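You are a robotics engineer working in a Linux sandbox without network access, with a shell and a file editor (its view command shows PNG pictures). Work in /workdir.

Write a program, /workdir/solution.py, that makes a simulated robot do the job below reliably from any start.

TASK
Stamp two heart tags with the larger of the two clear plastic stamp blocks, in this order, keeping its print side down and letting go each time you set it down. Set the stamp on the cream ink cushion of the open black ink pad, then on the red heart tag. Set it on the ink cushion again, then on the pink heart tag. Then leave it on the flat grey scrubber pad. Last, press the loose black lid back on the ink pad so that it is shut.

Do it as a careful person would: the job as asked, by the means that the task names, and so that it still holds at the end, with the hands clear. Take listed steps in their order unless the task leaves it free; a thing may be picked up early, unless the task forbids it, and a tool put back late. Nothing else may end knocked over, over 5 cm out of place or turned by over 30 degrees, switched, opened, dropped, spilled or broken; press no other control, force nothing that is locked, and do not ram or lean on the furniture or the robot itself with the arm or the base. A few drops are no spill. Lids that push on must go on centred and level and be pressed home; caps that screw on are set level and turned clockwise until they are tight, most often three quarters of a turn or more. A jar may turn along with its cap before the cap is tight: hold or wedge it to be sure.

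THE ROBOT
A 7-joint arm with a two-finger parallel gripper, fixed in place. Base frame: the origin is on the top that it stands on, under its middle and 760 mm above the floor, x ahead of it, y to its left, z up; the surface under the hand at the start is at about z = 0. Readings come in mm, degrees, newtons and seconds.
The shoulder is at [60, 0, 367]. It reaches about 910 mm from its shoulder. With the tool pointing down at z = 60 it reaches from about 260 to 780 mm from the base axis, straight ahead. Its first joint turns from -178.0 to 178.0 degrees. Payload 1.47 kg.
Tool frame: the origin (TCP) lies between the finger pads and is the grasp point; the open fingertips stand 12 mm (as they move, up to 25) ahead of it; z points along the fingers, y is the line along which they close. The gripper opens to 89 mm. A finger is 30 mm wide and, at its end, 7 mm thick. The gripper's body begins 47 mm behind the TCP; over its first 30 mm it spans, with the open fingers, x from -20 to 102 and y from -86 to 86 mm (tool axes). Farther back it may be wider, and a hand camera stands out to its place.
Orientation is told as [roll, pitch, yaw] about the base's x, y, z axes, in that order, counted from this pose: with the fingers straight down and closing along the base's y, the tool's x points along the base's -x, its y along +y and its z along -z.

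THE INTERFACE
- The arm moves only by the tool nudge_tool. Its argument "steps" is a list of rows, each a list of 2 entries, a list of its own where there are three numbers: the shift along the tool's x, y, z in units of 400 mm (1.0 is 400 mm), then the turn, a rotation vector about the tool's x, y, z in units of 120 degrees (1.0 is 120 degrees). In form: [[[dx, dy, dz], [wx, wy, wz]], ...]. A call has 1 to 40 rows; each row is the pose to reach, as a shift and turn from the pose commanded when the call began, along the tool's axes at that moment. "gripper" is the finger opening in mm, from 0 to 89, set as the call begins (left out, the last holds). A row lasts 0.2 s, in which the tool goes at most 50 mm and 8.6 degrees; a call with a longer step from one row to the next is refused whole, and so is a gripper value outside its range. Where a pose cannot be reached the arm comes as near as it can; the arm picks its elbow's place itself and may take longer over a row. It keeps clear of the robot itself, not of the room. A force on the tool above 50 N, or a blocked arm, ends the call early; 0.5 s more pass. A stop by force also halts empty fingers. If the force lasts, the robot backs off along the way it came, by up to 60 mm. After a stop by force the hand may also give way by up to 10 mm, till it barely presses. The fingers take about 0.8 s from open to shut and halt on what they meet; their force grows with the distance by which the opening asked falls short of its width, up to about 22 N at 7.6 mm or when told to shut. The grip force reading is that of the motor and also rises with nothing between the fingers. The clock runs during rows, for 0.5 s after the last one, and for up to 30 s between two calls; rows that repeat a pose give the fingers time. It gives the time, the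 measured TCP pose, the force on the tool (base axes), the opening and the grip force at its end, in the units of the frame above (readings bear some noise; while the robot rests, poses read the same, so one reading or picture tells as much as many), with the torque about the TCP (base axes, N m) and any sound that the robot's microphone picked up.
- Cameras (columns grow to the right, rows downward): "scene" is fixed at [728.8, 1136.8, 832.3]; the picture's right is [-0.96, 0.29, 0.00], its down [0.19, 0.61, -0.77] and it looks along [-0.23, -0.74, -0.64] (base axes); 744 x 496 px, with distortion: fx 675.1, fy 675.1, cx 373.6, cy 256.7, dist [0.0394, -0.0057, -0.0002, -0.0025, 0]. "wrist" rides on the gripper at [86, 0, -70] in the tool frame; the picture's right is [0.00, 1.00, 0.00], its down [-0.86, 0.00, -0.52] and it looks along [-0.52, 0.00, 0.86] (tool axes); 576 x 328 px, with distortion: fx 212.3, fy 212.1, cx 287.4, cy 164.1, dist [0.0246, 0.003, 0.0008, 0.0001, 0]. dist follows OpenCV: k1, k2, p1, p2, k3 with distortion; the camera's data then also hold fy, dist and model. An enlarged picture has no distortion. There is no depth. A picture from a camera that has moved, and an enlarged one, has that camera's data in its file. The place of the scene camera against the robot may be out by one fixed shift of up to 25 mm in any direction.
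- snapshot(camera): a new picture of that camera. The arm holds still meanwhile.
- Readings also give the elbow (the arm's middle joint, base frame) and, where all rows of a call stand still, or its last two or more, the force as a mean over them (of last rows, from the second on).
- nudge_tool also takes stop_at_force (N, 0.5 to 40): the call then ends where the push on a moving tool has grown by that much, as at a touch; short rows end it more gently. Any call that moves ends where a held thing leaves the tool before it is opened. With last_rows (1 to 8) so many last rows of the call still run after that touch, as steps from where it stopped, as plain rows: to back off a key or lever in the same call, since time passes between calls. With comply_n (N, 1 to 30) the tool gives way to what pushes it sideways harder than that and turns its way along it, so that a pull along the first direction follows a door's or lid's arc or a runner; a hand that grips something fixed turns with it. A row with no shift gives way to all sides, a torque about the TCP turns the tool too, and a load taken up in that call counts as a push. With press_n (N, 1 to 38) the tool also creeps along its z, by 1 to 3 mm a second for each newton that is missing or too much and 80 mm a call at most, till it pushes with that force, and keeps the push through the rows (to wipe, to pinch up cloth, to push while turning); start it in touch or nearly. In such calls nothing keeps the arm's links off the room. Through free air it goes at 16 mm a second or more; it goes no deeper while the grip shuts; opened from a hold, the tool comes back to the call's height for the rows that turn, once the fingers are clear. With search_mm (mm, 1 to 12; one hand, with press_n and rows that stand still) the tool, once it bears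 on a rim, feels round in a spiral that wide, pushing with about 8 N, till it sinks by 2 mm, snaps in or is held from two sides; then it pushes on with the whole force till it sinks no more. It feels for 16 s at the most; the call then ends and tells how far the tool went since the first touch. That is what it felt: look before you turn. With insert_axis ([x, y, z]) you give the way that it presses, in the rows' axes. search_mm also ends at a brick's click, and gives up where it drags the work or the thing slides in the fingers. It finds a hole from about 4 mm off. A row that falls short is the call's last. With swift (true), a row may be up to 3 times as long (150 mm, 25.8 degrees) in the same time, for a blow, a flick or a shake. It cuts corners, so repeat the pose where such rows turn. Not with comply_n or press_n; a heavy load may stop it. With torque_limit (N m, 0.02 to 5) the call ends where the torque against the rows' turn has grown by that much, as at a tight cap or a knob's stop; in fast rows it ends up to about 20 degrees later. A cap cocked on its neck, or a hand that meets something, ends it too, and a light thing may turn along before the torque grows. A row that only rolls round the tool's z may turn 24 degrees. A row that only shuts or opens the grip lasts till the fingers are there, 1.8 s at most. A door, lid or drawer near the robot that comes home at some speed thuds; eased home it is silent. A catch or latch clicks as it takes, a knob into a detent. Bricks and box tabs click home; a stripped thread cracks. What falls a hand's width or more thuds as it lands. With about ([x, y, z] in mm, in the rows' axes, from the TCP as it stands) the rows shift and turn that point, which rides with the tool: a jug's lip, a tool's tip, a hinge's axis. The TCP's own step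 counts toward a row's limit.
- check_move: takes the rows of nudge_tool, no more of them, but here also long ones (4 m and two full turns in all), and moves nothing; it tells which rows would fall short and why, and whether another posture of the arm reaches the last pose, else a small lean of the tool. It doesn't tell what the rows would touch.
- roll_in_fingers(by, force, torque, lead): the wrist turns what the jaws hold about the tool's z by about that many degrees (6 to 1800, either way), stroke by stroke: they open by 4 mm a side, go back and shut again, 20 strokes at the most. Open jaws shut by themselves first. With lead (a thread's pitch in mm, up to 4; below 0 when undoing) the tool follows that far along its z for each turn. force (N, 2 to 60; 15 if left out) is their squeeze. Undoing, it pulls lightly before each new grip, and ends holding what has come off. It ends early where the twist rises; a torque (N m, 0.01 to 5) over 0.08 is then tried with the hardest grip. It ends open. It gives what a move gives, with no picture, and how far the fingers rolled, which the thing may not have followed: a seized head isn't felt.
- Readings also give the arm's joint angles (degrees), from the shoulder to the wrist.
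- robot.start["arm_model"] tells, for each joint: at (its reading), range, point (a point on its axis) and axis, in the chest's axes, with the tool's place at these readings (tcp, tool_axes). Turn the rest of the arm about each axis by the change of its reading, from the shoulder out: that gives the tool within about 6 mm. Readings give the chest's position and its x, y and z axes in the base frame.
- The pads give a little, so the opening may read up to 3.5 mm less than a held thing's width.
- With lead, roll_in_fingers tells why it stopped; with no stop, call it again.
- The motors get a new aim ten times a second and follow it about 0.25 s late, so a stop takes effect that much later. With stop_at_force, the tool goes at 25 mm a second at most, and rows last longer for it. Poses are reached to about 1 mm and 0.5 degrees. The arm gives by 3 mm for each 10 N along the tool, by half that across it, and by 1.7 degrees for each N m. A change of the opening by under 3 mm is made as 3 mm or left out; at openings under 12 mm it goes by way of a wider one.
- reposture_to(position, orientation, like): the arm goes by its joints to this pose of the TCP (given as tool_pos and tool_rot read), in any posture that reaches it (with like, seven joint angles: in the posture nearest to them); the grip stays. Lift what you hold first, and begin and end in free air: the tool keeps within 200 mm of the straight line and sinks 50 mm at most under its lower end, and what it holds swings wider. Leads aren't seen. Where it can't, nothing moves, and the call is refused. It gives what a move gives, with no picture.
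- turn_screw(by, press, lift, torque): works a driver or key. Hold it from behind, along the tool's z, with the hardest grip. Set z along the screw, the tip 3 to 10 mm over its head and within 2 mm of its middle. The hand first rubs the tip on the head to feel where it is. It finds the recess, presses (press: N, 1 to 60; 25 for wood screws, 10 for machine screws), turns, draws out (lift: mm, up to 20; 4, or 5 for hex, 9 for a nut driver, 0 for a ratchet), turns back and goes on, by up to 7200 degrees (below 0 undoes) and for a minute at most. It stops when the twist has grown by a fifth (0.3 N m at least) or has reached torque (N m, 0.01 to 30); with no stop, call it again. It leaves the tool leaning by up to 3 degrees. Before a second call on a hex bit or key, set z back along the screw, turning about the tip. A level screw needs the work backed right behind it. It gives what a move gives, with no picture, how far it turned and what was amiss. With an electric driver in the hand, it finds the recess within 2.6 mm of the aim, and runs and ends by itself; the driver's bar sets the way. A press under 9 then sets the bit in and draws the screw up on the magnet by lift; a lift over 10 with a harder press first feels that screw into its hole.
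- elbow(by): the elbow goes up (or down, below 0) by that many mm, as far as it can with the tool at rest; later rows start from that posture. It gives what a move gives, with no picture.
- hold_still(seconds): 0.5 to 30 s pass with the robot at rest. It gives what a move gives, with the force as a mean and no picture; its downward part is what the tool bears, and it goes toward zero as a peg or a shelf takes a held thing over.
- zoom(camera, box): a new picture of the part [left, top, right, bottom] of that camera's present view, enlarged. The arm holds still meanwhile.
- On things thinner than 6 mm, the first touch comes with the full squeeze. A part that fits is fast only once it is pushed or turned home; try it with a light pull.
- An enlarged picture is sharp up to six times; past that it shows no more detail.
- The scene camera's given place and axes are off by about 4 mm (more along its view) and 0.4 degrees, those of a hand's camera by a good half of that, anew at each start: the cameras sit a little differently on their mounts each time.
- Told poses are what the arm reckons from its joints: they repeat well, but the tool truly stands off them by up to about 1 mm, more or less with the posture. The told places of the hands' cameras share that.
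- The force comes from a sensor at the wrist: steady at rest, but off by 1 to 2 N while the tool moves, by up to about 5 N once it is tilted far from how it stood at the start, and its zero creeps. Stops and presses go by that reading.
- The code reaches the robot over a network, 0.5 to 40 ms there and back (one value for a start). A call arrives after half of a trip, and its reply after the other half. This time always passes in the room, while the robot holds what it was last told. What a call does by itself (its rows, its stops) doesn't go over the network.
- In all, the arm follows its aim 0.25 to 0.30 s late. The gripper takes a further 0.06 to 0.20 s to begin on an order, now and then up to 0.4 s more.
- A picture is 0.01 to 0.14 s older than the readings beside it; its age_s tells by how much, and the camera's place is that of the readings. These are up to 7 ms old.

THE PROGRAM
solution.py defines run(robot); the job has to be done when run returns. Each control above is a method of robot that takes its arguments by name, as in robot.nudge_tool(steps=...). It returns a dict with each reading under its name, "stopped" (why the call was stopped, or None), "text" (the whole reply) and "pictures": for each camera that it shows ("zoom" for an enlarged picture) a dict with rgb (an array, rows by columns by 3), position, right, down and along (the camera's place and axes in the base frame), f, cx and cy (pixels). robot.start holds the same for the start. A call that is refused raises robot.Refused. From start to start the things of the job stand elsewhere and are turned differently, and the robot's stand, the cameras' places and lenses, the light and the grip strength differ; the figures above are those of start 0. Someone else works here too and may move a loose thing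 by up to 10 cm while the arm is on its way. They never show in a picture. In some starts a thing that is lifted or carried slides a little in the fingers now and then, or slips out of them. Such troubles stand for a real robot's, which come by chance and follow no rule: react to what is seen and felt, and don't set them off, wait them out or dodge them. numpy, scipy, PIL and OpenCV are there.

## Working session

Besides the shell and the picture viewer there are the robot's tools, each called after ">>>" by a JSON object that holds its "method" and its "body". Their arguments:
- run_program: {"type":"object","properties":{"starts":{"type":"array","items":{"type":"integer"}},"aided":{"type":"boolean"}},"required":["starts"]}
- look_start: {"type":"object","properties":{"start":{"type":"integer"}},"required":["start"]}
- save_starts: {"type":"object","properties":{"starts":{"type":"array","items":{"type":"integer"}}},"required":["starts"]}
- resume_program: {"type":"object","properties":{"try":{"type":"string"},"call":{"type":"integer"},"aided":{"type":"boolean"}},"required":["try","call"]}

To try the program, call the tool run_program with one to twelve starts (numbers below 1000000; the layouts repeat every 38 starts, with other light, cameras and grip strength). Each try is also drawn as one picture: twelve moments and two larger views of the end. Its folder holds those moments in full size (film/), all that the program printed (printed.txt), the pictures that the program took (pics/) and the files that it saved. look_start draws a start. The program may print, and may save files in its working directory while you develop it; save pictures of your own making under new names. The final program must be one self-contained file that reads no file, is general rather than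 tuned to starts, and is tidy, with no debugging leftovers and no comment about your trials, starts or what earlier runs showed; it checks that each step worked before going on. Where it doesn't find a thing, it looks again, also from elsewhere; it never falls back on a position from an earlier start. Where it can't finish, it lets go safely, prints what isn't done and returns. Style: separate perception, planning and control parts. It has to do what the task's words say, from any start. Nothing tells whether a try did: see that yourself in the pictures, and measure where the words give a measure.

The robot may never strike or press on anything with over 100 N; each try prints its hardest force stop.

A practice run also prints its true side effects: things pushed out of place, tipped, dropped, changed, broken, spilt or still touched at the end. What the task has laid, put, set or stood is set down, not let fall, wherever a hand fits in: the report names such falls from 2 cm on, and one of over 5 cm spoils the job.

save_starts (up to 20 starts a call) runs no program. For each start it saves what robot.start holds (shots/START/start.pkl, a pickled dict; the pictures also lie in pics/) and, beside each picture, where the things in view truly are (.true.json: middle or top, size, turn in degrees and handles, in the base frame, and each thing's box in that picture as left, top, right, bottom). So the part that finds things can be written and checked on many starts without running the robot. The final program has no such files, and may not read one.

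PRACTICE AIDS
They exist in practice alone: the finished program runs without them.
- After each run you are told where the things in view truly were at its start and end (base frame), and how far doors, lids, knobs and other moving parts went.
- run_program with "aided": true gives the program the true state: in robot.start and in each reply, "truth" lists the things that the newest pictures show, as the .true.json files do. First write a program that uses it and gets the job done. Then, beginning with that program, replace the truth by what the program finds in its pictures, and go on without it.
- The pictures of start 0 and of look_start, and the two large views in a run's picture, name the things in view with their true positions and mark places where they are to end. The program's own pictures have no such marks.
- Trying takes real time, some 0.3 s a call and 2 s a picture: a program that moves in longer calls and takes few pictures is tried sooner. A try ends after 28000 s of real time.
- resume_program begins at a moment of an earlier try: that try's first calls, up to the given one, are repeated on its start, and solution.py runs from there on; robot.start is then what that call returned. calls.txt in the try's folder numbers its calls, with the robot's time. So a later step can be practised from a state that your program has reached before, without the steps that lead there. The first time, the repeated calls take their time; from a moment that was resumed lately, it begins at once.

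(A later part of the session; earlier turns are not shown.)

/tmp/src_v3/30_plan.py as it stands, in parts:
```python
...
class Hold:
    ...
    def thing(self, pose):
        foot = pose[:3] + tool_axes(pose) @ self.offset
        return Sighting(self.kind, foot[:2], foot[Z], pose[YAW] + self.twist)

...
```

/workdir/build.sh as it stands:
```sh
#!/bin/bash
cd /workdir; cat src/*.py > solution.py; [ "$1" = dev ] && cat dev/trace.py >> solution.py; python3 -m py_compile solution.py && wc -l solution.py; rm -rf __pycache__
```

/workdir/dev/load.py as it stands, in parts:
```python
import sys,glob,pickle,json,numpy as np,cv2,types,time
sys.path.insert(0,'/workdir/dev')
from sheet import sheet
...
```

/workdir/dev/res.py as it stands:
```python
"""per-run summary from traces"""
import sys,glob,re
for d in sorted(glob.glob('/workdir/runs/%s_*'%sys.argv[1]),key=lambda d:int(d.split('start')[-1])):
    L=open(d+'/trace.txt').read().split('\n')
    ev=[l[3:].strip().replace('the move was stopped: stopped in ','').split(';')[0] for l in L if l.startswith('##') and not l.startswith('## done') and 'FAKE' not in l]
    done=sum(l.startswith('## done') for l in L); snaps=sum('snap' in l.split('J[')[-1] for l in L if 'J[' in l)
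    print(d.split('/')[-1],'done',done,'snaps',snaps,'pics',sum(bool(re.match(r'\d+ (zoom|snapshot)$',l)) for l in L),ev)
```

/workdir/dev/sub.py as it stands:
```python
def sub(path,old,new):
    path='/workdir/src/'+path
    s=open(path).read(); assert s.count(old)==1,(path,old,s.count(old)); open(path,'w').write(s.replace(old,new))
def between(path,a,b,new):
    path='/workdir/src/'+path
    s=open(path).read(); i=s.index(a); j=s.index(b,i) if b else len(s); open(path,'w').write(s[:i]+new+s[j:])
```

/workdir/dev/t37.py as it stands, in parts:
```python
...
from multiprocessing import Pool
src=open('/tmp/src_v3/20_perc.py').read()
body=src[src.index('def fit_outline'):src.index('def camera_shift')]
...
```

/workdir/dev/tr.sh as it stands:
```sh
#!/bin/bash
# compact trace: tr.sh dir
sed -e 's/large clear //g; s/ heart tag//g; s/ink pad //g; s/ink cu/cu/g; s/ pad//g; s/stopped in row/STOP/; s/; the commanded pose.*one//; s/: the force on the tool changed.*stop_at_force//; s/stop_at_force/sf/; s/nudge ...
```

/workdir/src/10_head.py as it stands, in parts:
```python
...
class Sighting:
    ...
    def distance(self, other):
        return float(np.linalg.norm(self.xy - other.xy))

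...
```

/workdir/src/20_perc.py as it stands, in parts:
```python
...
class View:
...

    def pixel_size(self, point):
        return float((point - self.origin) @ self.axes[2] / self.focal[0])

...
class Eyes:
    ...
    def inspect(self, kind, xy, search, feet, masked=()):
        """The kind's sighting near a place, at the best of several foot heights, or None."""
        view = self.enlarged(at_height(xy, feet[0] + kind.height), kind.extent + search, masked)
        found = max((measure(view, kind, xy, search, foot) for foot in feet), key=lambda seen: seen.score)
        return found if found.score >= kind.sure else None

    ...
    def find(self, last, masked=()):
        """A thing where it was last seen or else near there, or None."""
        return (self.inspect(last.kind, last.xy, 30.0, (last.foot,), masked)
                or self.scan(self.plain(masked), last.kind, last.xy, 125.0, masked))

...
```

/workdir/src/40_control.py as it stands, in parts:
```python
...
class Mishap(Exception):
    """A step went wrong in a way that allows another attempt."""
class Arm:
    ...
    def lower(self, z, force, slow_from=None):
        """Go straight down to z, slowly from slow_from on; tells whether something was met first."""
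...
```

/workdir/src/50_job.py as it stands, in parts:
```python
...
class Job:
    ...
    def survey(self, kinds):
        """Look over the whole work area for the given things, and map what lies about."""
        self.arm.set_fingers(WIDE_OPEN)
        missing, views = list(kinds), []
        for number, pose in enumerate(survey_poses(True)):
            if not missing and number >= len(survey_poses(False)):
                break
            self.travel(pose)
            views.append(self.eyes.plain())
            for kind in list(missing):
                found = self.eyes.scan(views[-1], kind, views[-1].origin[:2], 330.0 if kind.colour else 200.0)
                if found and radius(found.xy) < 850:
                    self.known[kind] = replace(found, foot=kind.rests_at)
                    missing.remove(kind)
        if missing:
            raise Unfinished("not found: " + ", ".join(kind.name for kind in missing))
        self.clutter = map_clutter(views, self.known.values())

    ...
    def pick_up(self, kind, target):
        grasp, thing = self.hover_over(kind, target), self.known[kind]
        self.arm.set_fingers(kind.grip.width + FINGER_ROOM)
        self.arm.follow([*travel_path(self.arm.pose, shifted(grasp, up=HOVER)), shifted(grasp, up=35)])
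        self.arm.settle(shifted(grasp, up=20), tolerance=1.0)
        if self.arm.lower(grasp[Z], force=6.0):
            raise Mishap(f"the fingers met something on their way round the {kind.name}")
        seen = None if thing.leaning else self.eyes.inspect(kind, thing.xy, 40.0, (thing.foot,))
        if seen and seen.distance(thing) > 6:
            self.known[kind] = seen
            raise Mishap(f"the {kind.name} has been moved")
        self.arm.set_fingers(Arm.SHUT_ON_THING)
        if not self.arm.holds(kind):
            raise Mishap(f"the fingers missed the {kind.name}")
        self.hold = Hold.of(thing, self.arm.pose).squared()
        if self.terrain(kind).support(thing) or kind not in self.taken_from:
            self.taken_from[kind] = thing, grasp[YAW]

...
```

```bash
cd /workdir && cat > /tmp/e4.py <<'E'
import sys; sys.path.insert(0,'/workdir/dev')
from sub import *
sub('20_perc.py','''    def pixel_size(self, point):''','''    def grounded(self, thing):
        """A sighting moved along the line of sight until the thing rests at its usual height."""
        camera, foot = self.origin, thing.kind.rests_at
        stretch = (camera[Z] - foot - thing.kind.height) / (camera[Z] - thing.top)
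        return replace(thing, xy=camera[:2] + stretch * (thing.xy - camera[:2]), foot=foot)

    def pixel_size(self, point):''')
sub('50_job.py','self.known[kind] = replace(found, foot=kind.rests_at)','self.known[kind] = views[-1].grounded(found)')
E
python3 /tmp/e4.py; ./build.sh dev
```

```text
1326 solution.py
```

>>> {"method": "run_program", "body": {"starts": [28,29,31,32,33,34,35,36,37,65,68,43]}}

```text
start 28: the program ran to its end; ended at 171 s after 132 calls; force stops 0; side effects: none; picture: runs/015_start28/film.png
truly, at the start (base frame, mm): large clear stamp middle [496.0, 153.0, 10.0], turned 58.0 degrees; watermark ink pad middle [387.0, 466.0, 7.0], turned -75.0 degrees; heart tag middle [678.0, 38.0, 3.0], turned -114.0 degrees; heart tag middle [538.0, 254.0, 3.0], turned -135.0 degrees; stamp scrubber middle [271.0, 368.0, 7.0], turned -52.0 degrees; ink pad lid middle [290.0, 177.0, 6.0], turned -135.0 degrees; heat tool switch middle [496.0, 32.0, 32.0], turned to -0.0 degrees (shut 0.0, open -22.0)
truly, at the end (base frame, mm): large clear stamp middle [271.0, 371.0, 21.0], turned 97.0 degrees; watermark ink pad middle [387.0, 467.0, 7.0], turned -75.0 degrees; heart tag middle [678.0, 38.0, 3.0], turned -114.0 degrees; heart tag middle [538.0, 254.0, 3.0], turned -135.0 degrees; stamp scrubber middle [271.0, 368.0, 7.0], turned -52.0 degrees; ink pad lid middle [387.0, 467.0, 12.0], turned -75.0 degrees; left powder box latch middle [735.0, 326.0, 51.0], turned to -0.0 degrees (shut 0.0, open 100.0); anti-static powder brush middle [750.0, 562.0, 15.0], turned -135.0 degrees; powder box lid middle [706.0, 238.0, 55.0], turned -108.0 degrees; embossing powder box middle [706.0, 238.0, 29.0], turned -108.0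 degrees; right powder box latch middle [676.0, 150.0, 51.0], turned to -0.0 degrees (shut 0.0, open 100.0)
truly, parts that move: heat tool switch turns from 0 (shut) to -22 (open) degrees: -0 at the start, -0 to -0 on the way, -0 at the end; wire stand turns from 0 (shut) to 62 (open) degrees: -0 at the start, -0 to -0 on the way, -0 at the end; right powder box latch turns from 0 (shut) to 100 (open) degrees: -0 at the start, -0 to -0 on the way, -0 at the end; tweezer arm turns from 0 (shut) to 4 (open) degrees: -0 at the start, -0 to -0 on the way, -0 at the end; left powder box latch turns from 0 (shut) to 100 (open) degrees: -0 at the start, -0 to -0 on the way, -0 at the end

start 29: the program ran to its end; ended at 203 s after 142 calls; force stops 0; side effects: none; picture: runs/015_start29/film.png
truly, at the start (base frame, mm): large clear stamp middle [546.0, 112.0, 10.0], turned 171.0 degrees; watermark ink pad middle [503.0, 511.0, 7.0], turned -152.0 degrees; heart tag middle [678.0, 38.0, 3.0], turned -114.0 degrees; heart tag middle [538.0, 254.0, 3.0], turned -135.0 degrees; stamp scrubber middle [252.0, 349.0, 7.0], turned 79.0 degrees; ink pad lid middle [290.0, 177.0, 6.0], turned -135.0 degrees; heat tool switch middle [496.0, 32.0, 32.0], turned to -0.0 degrees (shut 0.0, open -22.0); heat tool middle [504.0, -8.0, 32.0], turned -35.0 degrees; right powder box latch middle [676.0, 150.0, 51.0], turned to -0.0 degrees (shut 0.0, open 100.0); powder box lid middle [706.0, 238.0, 55.0], turned -108.0 degrees; embossing powder box middle [706.0, 238.0, 29.0], turned -108.0 degrees; craft mat middle [636.0, 71.0, 2.0], turned -135.0 degrees; left powder box latch middle [735.0, 326.0, 51.0], turned to -0.0 degrees (shut 0.0, open 100.0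); wire stand middle [557.0, -46.0, 13.0], turned to -0.0 degrees (shut 0.0, open 62.0); cross-lock tweezers middle [471.0, -104.0, 10.0], turned -51.0 degrees; tweezer arm middle [454.0, -96.0, 8.0], turned to -0.0 degrees (shut 0.0, open 4.0)
truly, at the end (base frame, mm): large clear stamp middle [253.0, 350.0, 21.0], turned 142.0 degrees; watermark ink pad middle [504.0, 511.0, 7.0], turned -152.0 degrees; heart tag middle [678.0, 38.0, 3.0], turned -114.0 degrees; heart tag middle [538.0, 253.0, 3.0], turned -135.0 degrees; stamp scrubber middle [252.0, 349.0, 7.0], turned 79.0 degrees; ink pad lid middle [504.0, 511.0, 12.0], turned -152.0 degrees; anti-static powder brush middle [750.0, 562.0, 15.0], turned -135.0 degrees; brush cap middle [773.0, 513.0, 11.0], turned -136.0 degrees; left powder box latch middle [735.0, 326.0, 51.0], turned to -0.0 degrees (shut 0.0, open 100.0); powder box lid middle [706.0, 238.0, 55.0], turned -108.0 degrees; embossing powder box middle [706.0, 238.0, 29.0], turned -108.0 degrees; teaspoon middle [806.0, 382.0, 7.0], turned -43.0 degrees; powder tray middle [873.0, 428.0, 10.0], turned -49.0 degrees; right powder box latch middle [676.0, 150.0, 51.0], turned to -0.0 degrees (shut 0.0, open 100.0)
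truly, parts that move: heat tool switch turns from 0 (shut) to -22 (open) degrees: -0 at the start, -0 to -0 on the way, -0 at the end; right powder box latch turns from 0 (shut) to 100 (open) degrees: -0 at the start, -0 to -0 on the way, -0 at the end; left powder box latch turns from 0 (shut) to 100 (open) degrees: -0 at the start, -0 to -0 on the way, -0 at the end; wire stand turns from 0 (shut) to 62 (open) degrees: -0 at the start, -0 to -0 on the way, -0 at the end; tweezer arm turns from 0 (shut) to 4 (open) degrees: -0 at the start, -0 to -0 on the way, -0 at the end
  attempt 1: the move was stopped: stopped in row 6: the held thing left the tool; the commanded pose is now the measured one

start 31: the program ran to its end; ended at 183 s after 143 calls; force stops 0; side effects: none; picture: runs/015_start31/film.png
truly, at the start (base frame, mm): large clear stamp middle [533.0, 161.0, 10.0], turned 176.0 degrees; watermark ink pad middle [371.0, 492.0, 7.0], turned -115.0 degrees; heart tag middle [678.0, 38.0, 3.0], turned -114.0 degrees; heart tag middle [538.0, 254.0, 3.0], turned -135.0 degrees; stamp scrubber middle [252.0, 308.0, 7.0], turned 137.0 degrees; right powder box latch middle [676.0, 150.0, 51.0], turned to -0.0 degrees (shut 0.0, open 100.0); heat tool switch middle [496.0, 32.0, 32.0], turned to -0.0 degrees (shut 0.0, open -22.0); powder box lid middle [706.0, 238.0, 55.0], turned -108.0 degrees; ink pad lid middle [290.0, 177.0, 6.0], turned -135.0 degrees; heat tool middle [504.0, -8.0, 32.0], turned -35.0 degrees; embossing powder box middle [706.0, 238.0, 29.0], turned -108.0 degrees; craft mat middle [636.0, 71.0, 2.0], turned -135.0 degrees; left powder box latch middle [735.0, 326.0, 51.0], turned to -0.0 degrees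 (shut 0.0, open 100.0); wire stand middle [557.0, -46.0, 13.0], turned to -0.0 degrees (shut 0.0, open 62.0); cross-lock tweezers middle [471.0, -104.0, 10.0], turned -51.0 degrees; tweezer arm middle [454.0, -96.0, 8.0], turned to -0.0 degrees (shut 0.0, open 4.0)
truly, at the end (base frame, mm): large clear stamp middle [249.0, 311.0, 21.0], turned -69.0 degrees; watermark ink pad middle [371.0, 493.0, 7.0], turned -115.0 degrees; heart tag middle [678.0, 38.0, 3.0], turned -114.0 degrees; heart tag middle [538.0, 254.0, 3.0], turned -135.0 degrees; stamp scrubber middle [252.0, 308.0, 7.0], turned 137.0 degrees; ink pad lid middle [371.0, 493.0, 12.0], turned -115.0 degrees; powder box lid middle [706.0, 238.0, 55.0], turned -108.0 degrees; embossing powder box middle [706.0, 238.0, 29.0], turned -108.0 degrees
truly, parts that move: right powder box latch turns from 0 (shut) to 100 (open) degrees: -0 at the start, -0 to -0 on the way, -0 at the end; heat tool switch turns from 0 (shut) to -22 (open) degrees: -0 at the start, -0 to -0 on the way, -0 at the end; left powder box latch turns from 0 (shut) to 100 (open) degrees: -0 at the start, -0 to -0 on the way, -0 at the end; wire stand turns from 0 (shut) to 62 (open) degrees: -0 at the start, -0 to -0 on the way, -0 at the end; tweezer arm turns from 0 (shut) to 4 (open) degrees: -0 at the start, -0 to -0 on the way, -0 at the end

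start 32: the program ran to its end; ended at 169 s after 125 calls; force stops 0; side effects: none; picture: runs/015_start32/film.png
truly, at the start (base frame, mm): large clear stamp middle [576.0, 100.0, 10.0], turned 3.0 degrees; watermark ink pad middle [525.0, 443.0, 7.0], turned 16.0 degrees; heart tag middle [678.0, 38.0, 3.0], turned -114.0 degrees; heart tag middle [538.0, 254.0, 3.0], turned -135.0 degrees; stamp scrubber middle [330.0, 425.0, 7.0], turned 56.0 degrees; right powder box latch middle [676.0, 150.0, 51.0], turned to -0.0 degrees (shut 0.0, open 100.0); heat tool switch middle [496.0, 32.0, 32.0], turned to -0.0 degrees (shut 0.0, open -22.0); powder box lid middle [706.0, 238.0, 55.0], turned -108.0 degrees; heat tool middle [504.0, -8.0, 32.0], turned -35.0 degrees; embossing powder box middle [706.0, 238.0, 29.0], turned -108.0 degrees; craft mat middle [636.0, 71.0, 2.0], turned -135.0 degrees; ink pad lid middle [290.0, 177.0, 6.0], turned -135.0 degrees; left powder box latch middle [735.0, 326.0, 51.0], turned to -0.0 degrees (shut 0.0, open 100.0); wire stand middle [557.0, -46.0, 13.0], turned to -0.0 degrees (shut 0.0, open 62.0); cross-lock tweezers middle [471.0, -104.0, 10.0], turned -51.0 degrees; tweezer arm middle [454.0, -96.0, 8.0], turned to -0.0 degrees (shut 0.0, open 4.0)
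truly, at the end (base frame, mm): large clear stamp middle [331.0, 426.0, 21.0], turned 48.0 degrees; watermark ink pad middle [526.0, 444.0, 7.0], turned 16.0 degrees; heart tag middle [678.0, 38.0, 3.0], turned -114.0 degrees; heart tag middle [538.0, 254.0, 3.0], turned -135.0 degrees; stamp scrubber middle [330.0, 425.0, 7.0], turned 56.0 degrees; ink pad lid middle [526.0, 444.0, 12.0], turned -164.0 degrees; left powder box latch middle [735.0, 326.0, 51.0], turned to -0.0 degrees (shut 0.0, open 100.0); anti-static powder brush middle [750.0, 562.0, 15.0], turned -135.0 degrees; powder box lid middle [706.0, 238.0, 55.0], turned -108.0 degrees; brush cap middle [773.0, 513.0, 11.0], turned -136.0 degrees; embossing powder box middle [706.0, 238.0, 29.0], turned -108.0 degrees; teaspoon middle [806.0, 382.0, 7.0], turned -43.0 degrees; right powder box latch middle [676.0, 150.0, 51.0], turned to -0.0 degrees (shut 0.0, open 100.0); powder tray middle [873.0, 428.0, 10.0], turned -49.0 degrees; craft mat middle [636.0, 71.0, 2.0], turned -135.0 degrees
truly, parts that move: right powder box latch turns from 0 (shut) to 100 (open) degrees: -0 at the start, -0 to -0 on the way, -0 at the end; heat tool switch turns from 0 (shut) to -22 (open) degrees: -0 at the start, -0 to -0 on the way, -0 at the end; left powder box latch turns from 0 (shut) to 100 (open) degrees: -0 at the start, -0 to -0 on the way, -0 at the end; wire stand turns from 0 (shut) to 62 (open) degrees: -0 at the start, -0 to -0 on the way, -0 at the end; tweezer arm turns from 0 (shut) to 4 (open) degrees: -0 at the start, -0 to -0 on the way, -0 at the end

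start 33: the program ran to its end; ended at 179 s after 143 calls; force stops 0; side effects: none; picture: runs/015_start33/film.png
truly, at the start (base frame, mm): large clear stamp middle [542.0, 125.0, 10.0], turned -95.0 degrees; watermark ink pad middle [518.0, 426.0, 7.0], turned 131.0 degrees; heart tag middle [678.0, 38.0, 3.0], turned -114.0 degrees; heart tag middle [538.0, 254.0, 3.0], turned -135.0 degrees; stamp scrubber middle [369.0, 371.0, 7.0], turned 15.0 degrees; ink pad lid middle [290.0, 177.0, 6.0], turned -135.0 degrees
truly, at the end (base frame, mm): large clear stamp middle [371.0, 372.0, 21.0], turned -70.0 degrees; watermark ink pad middle [518.0, 427.0, 7.0], turned 131.0 degrees; heart tag middle [538.0, 254.0, 3.0], turned -135.0 degrees; stamp scrubber middle [369.0, 371.0, 7.0], turned 15.0 degrees; ink pad lid middle [518.0, 427.0, 12.0], turned -49.0 degrees; left powder box latch middle [735.0, 326.0, 51.0], turned to -0.0 degrees (shut 0.0, open 100.0); powder box lid middle [706.0, 238.0, 55.0], turned -108.0 degrees; embossing powder box middle [706.0, 238.0, 29.0], turned -108.0 degrees; anti-static powder brush middle [750.0, 562.0, 15.0], turned -135.0 degrees; brush cap middle [773.0, 513.0, 11.0], turned -136.0 degrees; right powder box latch middle [676.0, 150.0, 51.0], turned to -0.0 degrees (shut 0.0, open 100.0); teaspoon middle [806.0, 382.0, 7.0], turned -43.0 degrees; powder tray middle [873.0, 428.0, 10.0], turned -49.0 degrees; craft mat middle [636.0, 71.0, 2.0], turned -135.0 degrees; heat tool switch middle [496.0, 32.0, 32.0], turned to -0.0 degrees (shut 0.0, open -22.0); heat tool middle [504.0, -8.0, 32.0], turned -35.0 degrees
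truly, parts that move: heat tool switch turns from 0 (shut) to -22 (open) degrees: -0 at the start, -0 to -0 on the way, -0 at the end; wire stand turns from 0 (shut) to 62 (open) degrees: -0 at the start, -0 to -0 on the way, -0 at the end; right powder box latch turns from 0 (shut) to 100 (open) degrees: -0 at the start, -0 to -0 on the way, -0 at the end; tweezer arm turns from 0 (shut) to 4 (open) degrees: -0 at the start, -0 to -0 on the way, -0 at the end; left powder box latch turns from 0 (shut) to 100 (open) degrees: -0 at the start, -0 to -0 on the way, -0 at the end
  attempt 1: the fingers met something on their way round the large clear stamp

start 34: the program ran to its end; ended at 176 s after 129 calls; force stops 0; side effects: none; picture: runs/015_start34/film.png
truly, at the start (base frame, mm): large clear stamp middle [555.0, 145.0, 10.0], turned -99.0 degrees; watermark ink pad middle [433.0, 566.0, 7.0], turned -142.0 degrees; heart tag middle [678.0, 38.0, 3.0], turned -114.0 degrees; heart tag middle [538.0, 254.0, 3.0], turned -135.0 degrees; stamp scrubber middle [320.0, 363.0, 7.0], turned 161.0 degrees; ink pad lid middle [290.0, 177.0, 6.0], turned -135.0 degrees; heat tool switch middle [496.0, 32.0, 32.0], turned to -0.0 degrees (shut 0.0, open -22.0); heat tool middle [504.0, -8.0, 32.0], turned -35.0 degrees
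truly, at the end (base frame, mm): large clear stamp middle [322.0, 365.0, 21.0], turned -60.0 degrees; watermark ink pad middle [434.0, 568.0, 7.0], turned -142.0 degrees; heart tag middle [678.0, 38.0, 3.0], turned -114.0 degrees; heart tag middle [538.0, 254.0, 3.0], turned -135.0 degrees; stamp scrubber middle [320.0, 363.0, 7.0], turned 161.0 degrees; ink pad lid middle [434.0, 568.0, 12.0], turned -143.0 degrees; anti-static powder brush middle [750.0, 562.0, 15.0], turned -135.0 degrees; left powder box latch middle [735.0, 326.0, 51.0], turned to -0.0 degrees (shut 0.0, open 100.0); powder box lid middle [706.0, 238.0, 55.0], turned -108.0 degrees; embossing powder box middle [706.0, 238.0, 29.0], turned -108.0 degrees
truly, parts that move: heat tool switch turns from 0 (shut) to -22 (open) degrees: -0 at the start, -0 to -0 on the way, -0 at the end; wire stand turns from 0 (shut) to 62 (open) degrees: -0 at the start, -0 to -0 on the way, -0 at the end; right powder box latch turns from 0 (shut) to 100 (open) degrees: -0 at the start, -0 to -0 on the way, -0 at the end; tweezer arm turns from 0 (shut) to 4 (open) degrees: -0 at the start, -0 to -0 on the way, -0 at the end; left powder box latch turns from 0 (shut) to 100 (open) degrees: -0 at the start, -0 to -0 on the way, -0 at the end

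start 35: the program ran to its end; ended at 195 s after 143 calls; force stops 0; side effects: none; picture: runs/015_start35/film.png
truly, at the start (base frame, mm): large clear stamp middle [587.0, 81.0, 10.0], turned 45.0 degrees; watermark ink pad middle [479.0, 480.0, 7.0], turned -81.0 degrees; heart tag middle [678.0, 38.0, 3.0], turned -114.0 degrees; heart tag middle [538.0, 254.0, 3.0], turned -135.0 degrees; stamp scrubber middle [299.0, 391.0, 7.0], turned 85.0 degrees; right powder box latch middle [676.0, 150.0, 51.0], turned to -0.0 degrees (shut 0.0, open 100.0); heat tool switch middle [496.0, 32.0, 32.0], turned to -0.0 degrees (shut 0.0, open -22.0); powder box lid middle [706.0, 238.0, 55.0], turned -108.0 degrees; heat tool middle [504.0, -8.0, 32.0], turned -35.0 degrees; ink pad lid middle [290.0, 177.0, 6.0], turned -135.0 degrees; embossing powder box middle [706.0, 238.0, 29.0], turned -108.0 degrees; craft mat middle [636.0, 71.0, 2.0], turned -135.0 degrees; left powder box latch middle [735.0, 326.0, 51.0], turned to -0.0 degrees (shut 0.0, open 100.0); wire stand middle [557.0, -46.0, 13.0], turned to -0.0 degrees (shut 0.0, open 62.0); cross-lock tweezers middle [471.0, -104.0, 10.0], turned -51.0 degrees; tweezer arm middle [454.0, -96.0, 8.0], turned to -0.0 degrees (shut 0.0, open 4.0)
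truly, at the end (base frame, mm): large clear stamp middle [299.0, 393.0, 21.0], turned 141.0 degrees; watermark ink pad middle [479.0, 482.0, 7.0], turned -81.0 degrees; heart tag middle [678.0, 38.0, 3.0], turned -114.0 degrees; heart tag middle [538.0, 254.0, 3.0], turned -135.0 degrees; stamp scrubber middle [299.0, 391.0, 7.0], turned 85.0 degrees; ink pad lid middle [479.0, 482.0, 12.0], turned -80.0 degrees; anti-static powder brush middle [750.0, 562.0, 15.0], turned -135.0 degrees; left powder box latch middle [735.0, 326.0, 51.0], turned to -0.0 degrees (shut 0.0, open 100.0); brush cap middle [773.0, 513.0, 11.0], turned -136.0 degrees; powder box lid middle [706.0, 238.0, 55.0], turned -108.0 degrees; embossing powder box middle [706.0, 238.0, 29.0], turned -108.0 degrees; teaspoon middle [806.0, 382.0, 7.0], turned -43.0 degrees; right powder box latch middle [676.0, 150.0, 51.0], turned to -0.0 degrees (shut 0.0, open 100.0); powder tray middle [873.0, 428.0, 10.0], turned -49.0 degrees
truly, parts that move: right powder box latch turns from 0 (shut) to 100 (open) degrees: -0 at the start, -0 to -0 on the way, -0 at the end; heat tool switch turns from 0 (shut) to -22 (open) degrees: -0 at the start, -0 to -0 on the way, -0 at the end; left powder box latch turns from 0 (shut) to 100 (open) degrees: -0 at the start, -0 to -0 on the way, -0 at the end; wire stand turns from 0 (shut) to 62 (open) degrees: -0 at the start, -0 to -0 on the way, -0 at the end; tweezer arm turns from 0 (shut) to 4 (open) degrees: -0 at the start, -0 to -0 on the way, -0 at the end
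  attempt 1: the fingers missed the large clear stamp

start 36: the program ran to its end; ended at 187 s after 151 calls; force stops 0; side effects: none; picture: runs/015_start36/film.png
truly, at the start (base frame, mm): large clear stamp middle [524.0, 162.0, 10.0], turned 98.0 degrees; watermark ink pad middle [473.0, 351.0, 7.0], turned 39.0 degrees; heart tag middle [678.0, 38.0, 3.0], turned -114.0 degrees; heart tag middle [538.0, 253.0, 3.0], turned -135.0 degrees; stamp scrubber middle [337.0, 409.0, 7.0], turned 3.0 degrees; heat tool switch middle [496.0, 32.0, 32.0], turned to -0.0 degrees (shut 0.0, open -22.0); heat tool middle [504.0, -8.0, 32.0], turned -35.0 degrees; right powder box latch middle [676.0, 150.0, 51.0], turned to -0.0 degrees (shut 0.0, open 100.0); craft mat middle [636.0, 71.0, 2.0], turned -135.0 degrees; wire stand middle [557.0, -46.0, 13.0], turned to -0.0 degrees (shut 0.0, open 62.0); cross-lock tweezers middle [471.0, -104.0, 10.0], turned -51.0 degrees; powder box lid middle [706.0, 238.0, 55.0], turned -108.0 degrees; tweezer arm middle [454.0, -96.0, 8.0], turned to -0.0 degrees (shut 0.0, open 4.0); embossing powder box middle [706.0, 238.0, 29.0], turned -108.0 degrees; ink pad lid middle [290.0, 177.0, 6.0], turned -135.0 degrees; heart tag middle [729.0, -93.0, 3.0], turned -126.0 degrees
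truly, at the end (base frame, mm): large clear stamp middle [336.0, 411.0, 21.0], turned 93.0 degrees; watermark ink pad middle [474.0, 352.0, 7.0], turned 39.0 degrees; heart tag middle [678.0, 38.0, 3.0], turned -114.0 degrees; heart tag middle [538.0, 253.0, 3.0], turned -135.0 degrees; stamp scrubber middle [337.0, 409.0, 7.0], turned 3.0 degrees; ink pad lid middle [474.0, 352.0, 12.0], turned -141.0 degrees; powder box lid middle [706.0, 238.0, 55.0], turned -108.0 degrees; left powder box latch middle [735.0, 326.0, 51.0], turned to -0.0 degrees (shut 0.0, open 100.0); embossing powder box middle [706.0, 238.0, 29.0], turned -108.0 degrees; right powder box latch middle [676.0, 150.0, 51.0], turned to -0.0 degrees (shut 0.0, open 100.0); heat tool switch middle [496.0, 32.0, 32.0], turned to -0.0 degrees (shut 0.0, open -22.0); craft mat middle [636.0, 71.0, 2.0], turned -135.0 degrees; brush cap middle [773.0, 512.0, 11.0], turned -136.0 degrees; heat tool middle [504.0, -8.0, 32.0], turned -35.0 degrees; anti-static powder brush middle [750.0, 562.0, 15.0], turned -135.0 degrees; teaspoon middle [806.0, 382.0, 7.0], turned -43.0 degrees
truly, parts that move: heat tool switch turns from 0 (shut) to -22 (open) degrees: -0 at the start, -0 to -0 on the way, -0 at the end; right powder box latch turns from 0 (shut) to 100 (open) degrees: -0 at the start, -0 to -0 on the way, -0 at the end; wire stand turns from 0 (shut) to 62 (open) degrees: -0 at the start, -0 to -0 on the way, -0 at the end; tweezer arm turns from 0 (shut) to 4 (open) degrees: -0 at the start, -0 to -0 on the way, -0 at the end; left powder box latch turns from 0 (shut) to 100 (open) degrees: -0 at the start, -0 to -0 on the way, -0 at the end
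  attempt 1: the fingers missed the large clear stamp

start 37: the program ran to its end; ended at 174 s after 146 calls; force stops 0; side effects: none; picture: runs/015_start37/film.png
truly, at the start (base frame, mm): large clear stamp middle [479.0, 172.0, 10.0], turned -41.0 degrees; watermark ink pad middle [552.0, 458.0, 7.0], turned 100.0 degrees; heart tag middle [678.0, 38.0, 3.0], turned -114.0 degrees; heart tag middle [538.0, 254.0, 3.0], turned -135.0 degrees; stamp scrubber middle [351.0, 455.0, 7.0], turned 136.0 degrees; ink pad lid middle [290.0, 177.0, 6.0], turned -135.0 degrees
truly, at the end (base frame, mm): large clear stamp middle [353.0, 457.0, 21.0], turned -5.0 degrees; watermark ink pad middle [552.0, 458.0, 7.0], turned 100.0 degrees; heart tag middle [678.0, 37.0, 3.0], turned -114.0 degrees; heart tag middle [538.0, 253.0, 3.0], turned -135.0 degrees; stamp scrubber middle [351.0, 455.0, 7.0], turned 136.0 degrees; ink pad lid middle [552.0, 458.0, 12.0], turned -81.0 degrees; left powder box latch middle [735.0, 326.0, 51.0], turned to -0.0 degrees (shut 0.0, open 100.0); anti-static powder brush middle [750.0, 562.0, 15.0], turned -135.0 degrees; brush cap middle [773.0, 513.0, 11.0], turned -136.0 degrees; powder box lid middle [706.0, 238.0, 55.0], turned -108.0 degrees; embossing powder box middle [706.0, 238.0, 29.0], turned -108.0 degrees; teaspoon middle [806.0, 382.0, 7.0], turned -43.0 degrees; right powder box latch middle [676.0, 150.0, 51.0], turned to -0.0 degrees (shut 0.0, open 100.0); powder tray middle [873.0, 428.0, 10.0], turned -49.0 degrees; craft mat middle [636.0, 71.0, 2.0], turned -135.0 degrees; heat tool switch middle [496.0, 32.0, 32.0], turned to -0.0 degrees (shut 0.0, open -22.0)
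truly, parts that move: heat tool switch turns from 0 (shut) to -22 (open) degrees: -0 at the start, -0 to -0 on the way, -0 at the end; wire stand turns from 0 (shut) to 62 (open) degrees: -0 at the start, -0 to -0 on the way, -0 at the end; right powder box latch turns from 0 (shut) to 100 (open) degrees: -0 at the start, -0 to -0 on the way, -0 at the end; tweezer arm turns from 0 (shut) to 4 (open) degrees: -0 at the start, -0 to -0 on the way, -0 at the end; left powder box latch turns from 0 (shut) to 100 (open) degrees: -0 at the start, -0 to -0 on the way, -0 at the end

start 65: the program ran to its end; ended at 176 s after 124 calls; force stops 0; side effects: none; picture: runs/015_start65/film.png
truly, at the start (base frame, mm): large clear stamp middle [619.0, 79.0, 10.0], turned 112.0 degrees; watermark ink pad middle [565.0, 524.0, 7.0], turned -150.0 degrees; heart tag middle [678.0, 38.0, 3.0], turned -114.0 degrees; heart tag middle [538.0, 254.0, 3.0], turned -135.0 degrees; stamp scrubber middle [358.0, 413.0, 7.0], turned 141.0 degrees; ink pad lid middle [290.0, 177.0, 6.0], turned -135.0 degrees
truly, at the end (base frame, mm): large clear stamp middle [360.0, 415.0, 21.0], turned 122.0 degrees; watermark ink pad middle [566.0, 525.0, 7.0], turned -151.0 degrees; heart tag middle [678.0, 38.0, 3.0], turned -114.0 degrees; heart tag middle [538.0, 254.0, 3.0], turned -135.0 degrees; stamp scrubber middle [358.0, 413.0, 7.0], turned 141.0 degrees; ink pad lid middle [566.0, 525.0, 12.0], turned -151.0 degrees; left powder box latch middle [735.0, 326.0, 51.0], turned to -0.0 degrees (shut 0.0, open 100.0); teaspoon middle [806.0, 382.0, 7.0], turned -43.0 degrees; powder box lid middle [706.0, 238.0, 55.0], turned -108.0 degrees; embossing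 powder box middle [706.0, 238.0, 29.0], turned -108.0 degrees; right powder box latch middle [676.0, 150.0, 51.0], turned to -0.0 degrees (shut 0.0, open 100.0)
truly, parts that move: heat tool switch turns from 0 (shut) to -22 (open) degrees: -0 at the start, -0 to -0 on the way, -0 at the end; wire stand turns from 0 (shut) to 62 (open) degrees: -0 at the start, -0 to -0 on the way, -0 at the end; right powder box latch turns from 0 (shut) to 100 (open) degrees: -0 at the start, -0 to -0 on the way, -0 at the end; tweezer arm turns from 0 (shut) to 4 (open) degrees: -0 at the start, -0 to -0 on the way, -0 at the end; left powder box latch turns from 0 (shut) to 100 (open) degrees: -0 at the start, -0 to -0 on the way, -0 at the end

start 68: the program ran to its end; ended at 220 s after 155 calls; force stops 0; side effects: none; picture: runs/015_start68/film.png
truly, at the start (base frame, mm): large clear stamp middle [549.0, 130.0, 10.0], turned 23.0 degrees; watermark ink pad middle [563.0, 543.0, 7.0], turned -8.0 degrees; heart tag middle [678.0, 38.0, 3.0], turned -114.0 degrees; heart tag middle [538.0, 254.0, 3.0], turned -135.0 degrees; stamp scrubber middle [401.0, 415.0, 7.0], turned -85.0 degrees; ink pad lid middle [290.0, 177.0, 6.0], turned -135.0 degrees
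truly, at the end (base frame, mm): large clear stamp middle [402.0, 416.0, 21.0], turned 118.0 degrees; watermark ink pad middle [565.0, 544.0, 7.0], turned -8.0 degrees; heart tag middle [678.0, 38.0, 3.0], turned -114.0 degrees; heart tag middle [538.0, 253.0, 3.0], turned -136.0 degrees; stamp scrubber middle [401.0, 415.0, 7.0], turned -85.0 degrees; ink pad lid middle [565.0, 544.0, 12.0], turned 172.0 degrees; anti-static powder brush middle [750.0, 562.0, 15.0], turned -135.0 degrees; left powder box latch middle [735.0, 326.0, 51.0], turned to -0.0 degrees (shut 0.0, open 100.0); powder box lid middle [706.0, 238.0, 55.0], turned -108.0 degrees; embossing powder box middle [706.0, 238.0, 29.0], turned -108.0 degrees; right powder box latch middle [676.0, 150.0, 51.0], turned to -0.0 degrees (shut 0.0, open 100.0)
truly, parts that move: heat tool switch turns from 0 (shut) to -22 (open) degrees: -0 at the start, -0 to -0 on the way, -0 at the end; wire stand turns from 0 (shut) to 62 (open) degrees: -0 at the start, -0 to -0 on the way, -0 at the end; right powder box latch turns from 0 (shut) to 100 (open) degrees: -0 at the start, -0 to -0 on the way, -0 at the end; tweezer arm turns from 0 (shut) to 4 (open) degrees: -0 at the start, -0 to -0 on the way, -0 at the end; left powder box latch turns from 0 (shut) to 100 (open) degrees: -0 at the start, -0 to -0 on the way, -0 at the end
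  attempt 1: the move was stopped: stopped in row 5: the held thing left the tool; the commanded pose is now the measured one
  attempt 2: the move was stopped: stopped in row 15: the held thing left the tool; the commanded pose is now the measured one

start 43: the program ran to its end; ended at 191 s after 140 calls; force stops 0; side effects: none; picture: runs/015_start43/film.png
truly, at the start (base frame, mm): large clear stamp middle [524.0, 103.0, 10.0], turned 44.0 degrees; watermark ink pad middle [609.0, 468.0, 7.0], turned -11.0 degrees; heart tag middle [643.0, 2.0, 3.0], turned -114.0 degrees; heart tag middle [502.0, 218.0, 3.0], turned -135.0 degrees; stamp scrubber middle [286.0, 362.0, 7.0], turned 92.0 degrees; heat tool middle [468.0, -43.0, 32.0], turned -35.0 degrees; heat tool switch middle [460.0, -3.0, 32.0], turned to -0.0 degrees (shut 0.0, open -22.0); wire stand middle [522.0, -81.0, 13.0], turned to -0.0 degrees (shut 0.0, open 62.0); craft mat middle [601.0, 35.0, 2.0], turned -135.0 degrees; right powder box latch middle [641.0, 115.0, 51.0], turned to -0.0 degrees (shut 0.0, open 100.0); cross-lock tweezers middle [436.0, -139.0, 10.0], turned -51.0 degrees; tweezer arm middle [419.0, -131.0, 8.0], turned to -0.0 degrees (shut 0.0, open 4.0); heart tag middle [693.0, -128.0, 3.0], turned -126.0 degrees; gift tag middle [573.0, -240.0, 3.0], turned -143.0 degrees; powder box lid middle [670.0, 203.0, 55.0], turned -108.0 degrees; gift tag middle [523.0, -269.0, 3.0], turned -129.0 degrees
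truly, at the end (base frame, mm): large clear stamp middle [286.0, 363.0, 21.0], turned 81.0 degrees; watermark ink pad middle [610.0, 469.0, 7.0], turned -11.0 degrees; heart tag middle [643.0, 2.0, 3.0], turned -114.0 degrees; heart tag middle [502.0, 218.0, 3.0], turned -135.0 degrees; stamp scrubber middle [286.0, 362.0, 7.0], turned 92.0 degrees; ink pad lid middle [610.0, 469.0, 12.0], turned -11.0 degrees; anti-static powder brush middle [715.0, 527.0, 15.0], turned -135.0 degrees; brush cap middle [737.0, 477.0, 11.0], turned -136.0 degrees; left powder box latch middle [699.0, 291.0, 51.0], turned to -0.0 degrees (shut 0.0, open 100.0); teaspoon middle [771.0, 347.0, 7.0], turned -43.0 degrees; powder tray middle [838.0, 393.0, 10.0], turned -49.0 degrees; powder box lid middle [670.0, 203.0, 55.0], turned -108.0 degrees; embossing powder box middle [670.0, 203.0, 29.0], turned -108.0 degrees; right powder box latch middle [641.0, 115.0, 51.0], turned to -0.0 degrees (shut 0.0, open 100.0); scrap paper middle [951.0, 492.0, 0.0], its own corners [[931.0, 580.0, 0.0], [861.0, 502.0, 0.0], [971.0, 403.0, 0.0], [1041.0, 481.0, 0.0]], 100% lying open; piece of twine middle [925.0, 656.0, 1.0]
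truly, parts that move: heat tool switch turns from 0 (shut) to -22 (open) degrees: -0 at the start, -0 to -0 on the way, -0 at the end; wire stand turns from 0 (shut) to 62 (open) degrees: -0 at the start, -0 to -0 on the way, -0 at the end; right powder box latch turns from 0 (shut) to 100 (open) degrees: -0 at the start, -0 to -0 on the way, -0 at the end; tweezer arm turns from 0 (shut) to 4 (open) degrees: -0 at the start, -0 to -0 on the way, -0 at the end; left powder box latch turns from 0 (shut) to 100 (open) degrees: -0 at the start, -0 to -0 on the way, -0 at the end
  attempt 1: the fingers met something on their way round the large clear stamp
```

```bash
cd /workdir && python3 dev/res.py 015 | cut -c1-200; grep -h camera_shift runs/015*/trace.txt | sed 's/.*->//' | tr '\n' ' '; for s in 33 43; do echo; dev/tr.sh 015_start$s 130 | grep -B7 -A9 'fingers met' | grep -v -E 'gripper'; done
```

```text
015_start28 done 7 snaps 1 pics 56 []
015_start29 done 7 snaps 1 pics 54 ['attempt 1: row 6: the held thing left the tool']
015_start31 done 7 snaps 1 pics 64 []
015_start32 done 7 snaps 1 pics 50 []
015_start33 done 7 snaps 1 pics 61 ['attempt 1: the fingers met something on their way round the large clear stamp']
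015_start34 done 7 snaps 1 pics 52 []
015_start35 done 7 snaps 1 pics 57 ['attempt 1: the fingers missed the large clear stamp']
015_start36 done 7 snaps 1 pics 62 ['attempt 1: the fingers missed the large clear stamp']
015_start37 done 7 snaps 1 pics 67 []
015_start43 done 7 snaps 1 pics 57 ['attempt 1: the fingers met something on their way round the large clear stamp']
015_start65 done 7 snaps 1 pics 50 []
015_start68 done 7 snaps 1 pics 57 ['attempt 1: row 5: the held thing left the tool', 'attempt 2: row 15: the held thing left the tool']
 ([1.1, -1.9, 0.2],0.14)  ([-2.7, -0.8, 1.3],0.15)  ([-2.5, 1.0, -1.2],0.19)  ([0.1, -0.4, -1.3],0.31)  ([0.4, 1.7, -6.3],0.13)  ([0.6, -0.9, 1.0],0.18)  ([1.9, 0.1, -1.6],0.13)  ([-0.7, 0.5, -0.8],0.12)  ([3.2, -0.7, -1.4],0.17)  ([-0.3, 1.1, -2.2],0.20)  ([0.3, 1.7, -1.2],0.24)  ([-1.1, 1.5, -0.4],0.13) 
 plan_grasp stamp[543.3 125.4 f3.0 y39.8 s0.82] cushion[519.7 426.8 f0.0 y131.0 s0.92] -> (17.25,0)
29 t32.0 rows18 -> [543.0 125.1 96.6] [0.0 -0.2 -162.9] F[-0.1 0.0 0.0] g78.0/0 J[15 28 0 121 0 30 -2] 
 measure stamp [543.3 125.4] 30.00 3.00 -> stamp[540.3 124.2 f3.0 y40.9 s0.77]
31 t33.5 rows4 -> [540.4 124.4 61.5] [0.1 0.1 -161.7] F[0.1 0.2 0.1] g78.0/0 J[14 32 0 121 0 25 -3] 
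32 t34.6 rows3 -> [540.6 124.5 46.4] [0.1 0.1 -161.7] F[-0.1 -0.1 0.3] g78.0/0 J[14 35 0 121 0 23 -3] 
33 t36.3 rows4 {'sf': 6.0} -> [541.1 124.7 29.5] [0.0 0.1 -161.7] F[-0.1 -0.4 2.1] g78.0/0 J[14 38 0 120 0 21 -3] STOP 4: the forc
## attempt 1: the fingers met something on their way round the stamp
35 t39.8 rows5 -> [540.3 124.5 134.8] [0.0 0.1 -161.7] F[-0.3 0.4 -0.1] g88.9/0 J[14 22 0 122 0 34 -3] 
 plan_grasp stamp[540.3 124.2 f3.0 y40.9 s0.77] cushion[519.7 426.8 f0.0 y131.0 s0.92] -> (18.38,0)
37 t43.1 rows3 -> [539.7 123.5 96.0] [0.0 0.2 -161.7] F[0.3 0.1 0.1] g78.0/0 J[14 27 0 122 0 29 -3] 
 measure stamp [540.3 124.2] 50.00 3.00 -> stamp[586.5 130.2 f3.0 y23.6 s0.40]
 measure stamp [610.3 124.2] 50.00 3.00 -> stamp[603.7 147.6 f3.0 y24.8 s0.41]
 measure stamp [540.3 194.2] 50.00 3.00 -> stamp[501.9 192.4 f3.0 y38.6 s0.59]
 measure stamp [540.3 194.2] 50.00 14.00 -> stamp[505.5 191.2 f14.0 y34.1 s0.44]

 plan_grasp stamp[527.3 103.5 f3.0 y-1.1 s0.76] cushion[611.9 470.2 f0.0 y168.7 s0.84] -> (21.37,8)
28 t32.5 rows18 -> [527.0 103.5 98.7] [-0.1 8.2 -158.7] F[0.3 0.1 0.0] g78.0/0 J[17 22 -3 133 10 15 -17] 
 measure stamp [527.3 103.5] 30.00 3.00 -> stamp[524.3 102.3 f3.0 y-1.1 s0.79]
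30 t34.0 rows4 -> [524.0 102.4 62.9] [-0.1 7.8 -158.6] F[0.2 -0.1 -0.1] g78.0/0 J[15 28 -1 133 11 10 -18] 
31 t35.2 rows3 -> [524.3 102.4 48.3] [-0.2 7.8 -158.6] F[0.3 0.0 -0.2] g78.0/0 J[14 31 -1 132 11 8 -19] 
32 t36.9 rows4 {'sf': 6.0} -> [525.8 102.8 32.5] [-0.3 7.8 -158.6] F[0.4 -0.7 1.7] g78.0/1 J[13 34 0 131 11 7 -19] STOP 4: the for
## attempt 1: the fingers met something on their way round the stamp
34 t40.2 rows5 -> [524.2 102.6 134.5] [-0.3 7.8 -158.7] F[0.2 0.1 -0.5] g88.9/0 J[17 16 -4 134 7 21 -15] 
 plan_grasp stamp[524.3 102.3 f3.0 y-1.1 s0.79] cushion[611.9 470.2 f0.0 y168.7 s0.84] -> (21.38,8)
36 t43.3 rows3 -> [524.2 101.3 98.0] [-0.1 7.9 -158.5] F[0.2 -0.1 -0.2] g78.0/0 J[16 22 -3 134 9 15 -17] 
 measure stamp [594.3 102.3] 50.00 3.00 -> stamp[596.1 102.9 f3.0 y21.4 s0.41]
 measure stamp [524.3 172.3] 50.00 3.00 -> stamp[480.5 155.5 f3.0 y-2.2 s0.56]
 measure stamp [524.3 172.3] 50.00 14.00 -> stamp[483.5 154.9 f14.0 y-2.2 s0.44]
 plan_grasp stamp[480.5 155.5 f3.0 y-2.2 s0.56] cushion[611.9 470.2 f0.0 y168.7 s0.84] -> (20.25,8)
```

```bash
cd /workdir && cat > /tmp/e5.py <<'E'
import sys; sys.path.insert(0,'/workdir/dev')
from sub import *
sub('50_job.py','''        if self.arm.lower(grasp[Z], force=6.0):
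            raise Mishap(f"the fingers met something on their way round the {kind.name}")
        seen = None if thing.leaning else self.eyes.inspect(kind, thing.xy, 40.0, (thing.foot,))
        if seen and seen.distance(thing) > 6:
            self.known[kind] = seen
            raise Mishap(f"the {kind.name} has been moved")
''','''        seen = None if thing.leaning else self.eyes.find(thing)
        if seen and seen.distance(thing) > 6:
            self.known[kind] = seen
            raise Mishap(f"the {kind.name} has been moved")
        if self.arm.lower(grasp[Z], force=6.0):
            raise Mishap(f"the fingers met something on their way round the {kind.name}")
''')
E
python3 /tmp/e5.py; ./build.sh dev; ls shots | tr '\n' ' '; ls shots/5 shots/5/pics; du -sh shots runs; df -h /workdir | tail -1
```

```text
1326 solution.py
0 1 10 11 12 13 14 15 16 17 18 19 2 20 21 22 23 24 25 26 27 28 29 3 30 31 32 33 34 35 36 37 38 39 4 5 6 7 8 9 shots/5:
pics
start.pkl

shots/5/pics:
000_scene.json
000_scene.png
000_scene.true.json
000_wrist.json
000_wrist.png
000_wrist.true.json
97M	shots
1.5G	runs
/dev/vda        252G  3.0G   79G   4% /
```

>>> {"method": "save_starts", "body": {"starts": [100,101,102,103,104,105,106,107,108,109,110,111,112,113,114,115,116,117,118,119]}}

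```text
shots/100: start.pkl, pics/000_scene.true.json, pics/000_wrist.true.json
shots/101: start.pkl, pics/000_scene.true.json, pics/000_wrist.true.json
shots/102: start.pkl, pics/000_scene.true.json, pics/000_wrist.true.json
shots/103: start.pkl, pics/000_scene.true.json, pics/000_wrist.true.json
shots/104: start.pkl, pics/000_scene.true.json, pics/000_wrist.true.json
shots/105: start.pkl, pics/000_scene.true.json, pics/000_wrist.true.json
shots/106: start.pkl, pics/000_scene.true.json, pics/000_wrist.true.json
shots/107: start.pkl, pics/000_scene.true.json, pics/000_wrist.true.json
shots/108: start.pkl, pics/000_scene.true.json, pics/000_wrist.true.json
shots/109: start.pkl, pics/000_scene.true.json, pics/000_wrist.true.json
shots/110: start.pkl, pics/000_scene.true.json, pics/000_wrist.true.json
shots/111: start.pkl, pics/000_scene.true.json, pics/000_wrist.true.json
shots/112: start.pkl, pics/000_scene.true.json, pics/000_wrist.true.json
shots/113: start.pkl, pics/000_scene.true.json, pics/000_wrist.true.json
shots/114: start.pkl, pics/000_scene.true.json, pics/000_wrist.true.json
shots/115: start.pkl, pics/000_scene.true.json, pics/000_wrist.true.json
shots/116: start.pkl, pics/000_scene.true.json, pics/000_wrist.true.json
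shots/117: start.pkl, pics/000_scene.true.json, pics/000_wrist.true.json
shots/118: start.pkl, pics/000_scene.true.json, pics/000_wrist.true.json
shots/119: start.pkl, pics/000_scene.true.json, pics/000_wrist.true.json
```

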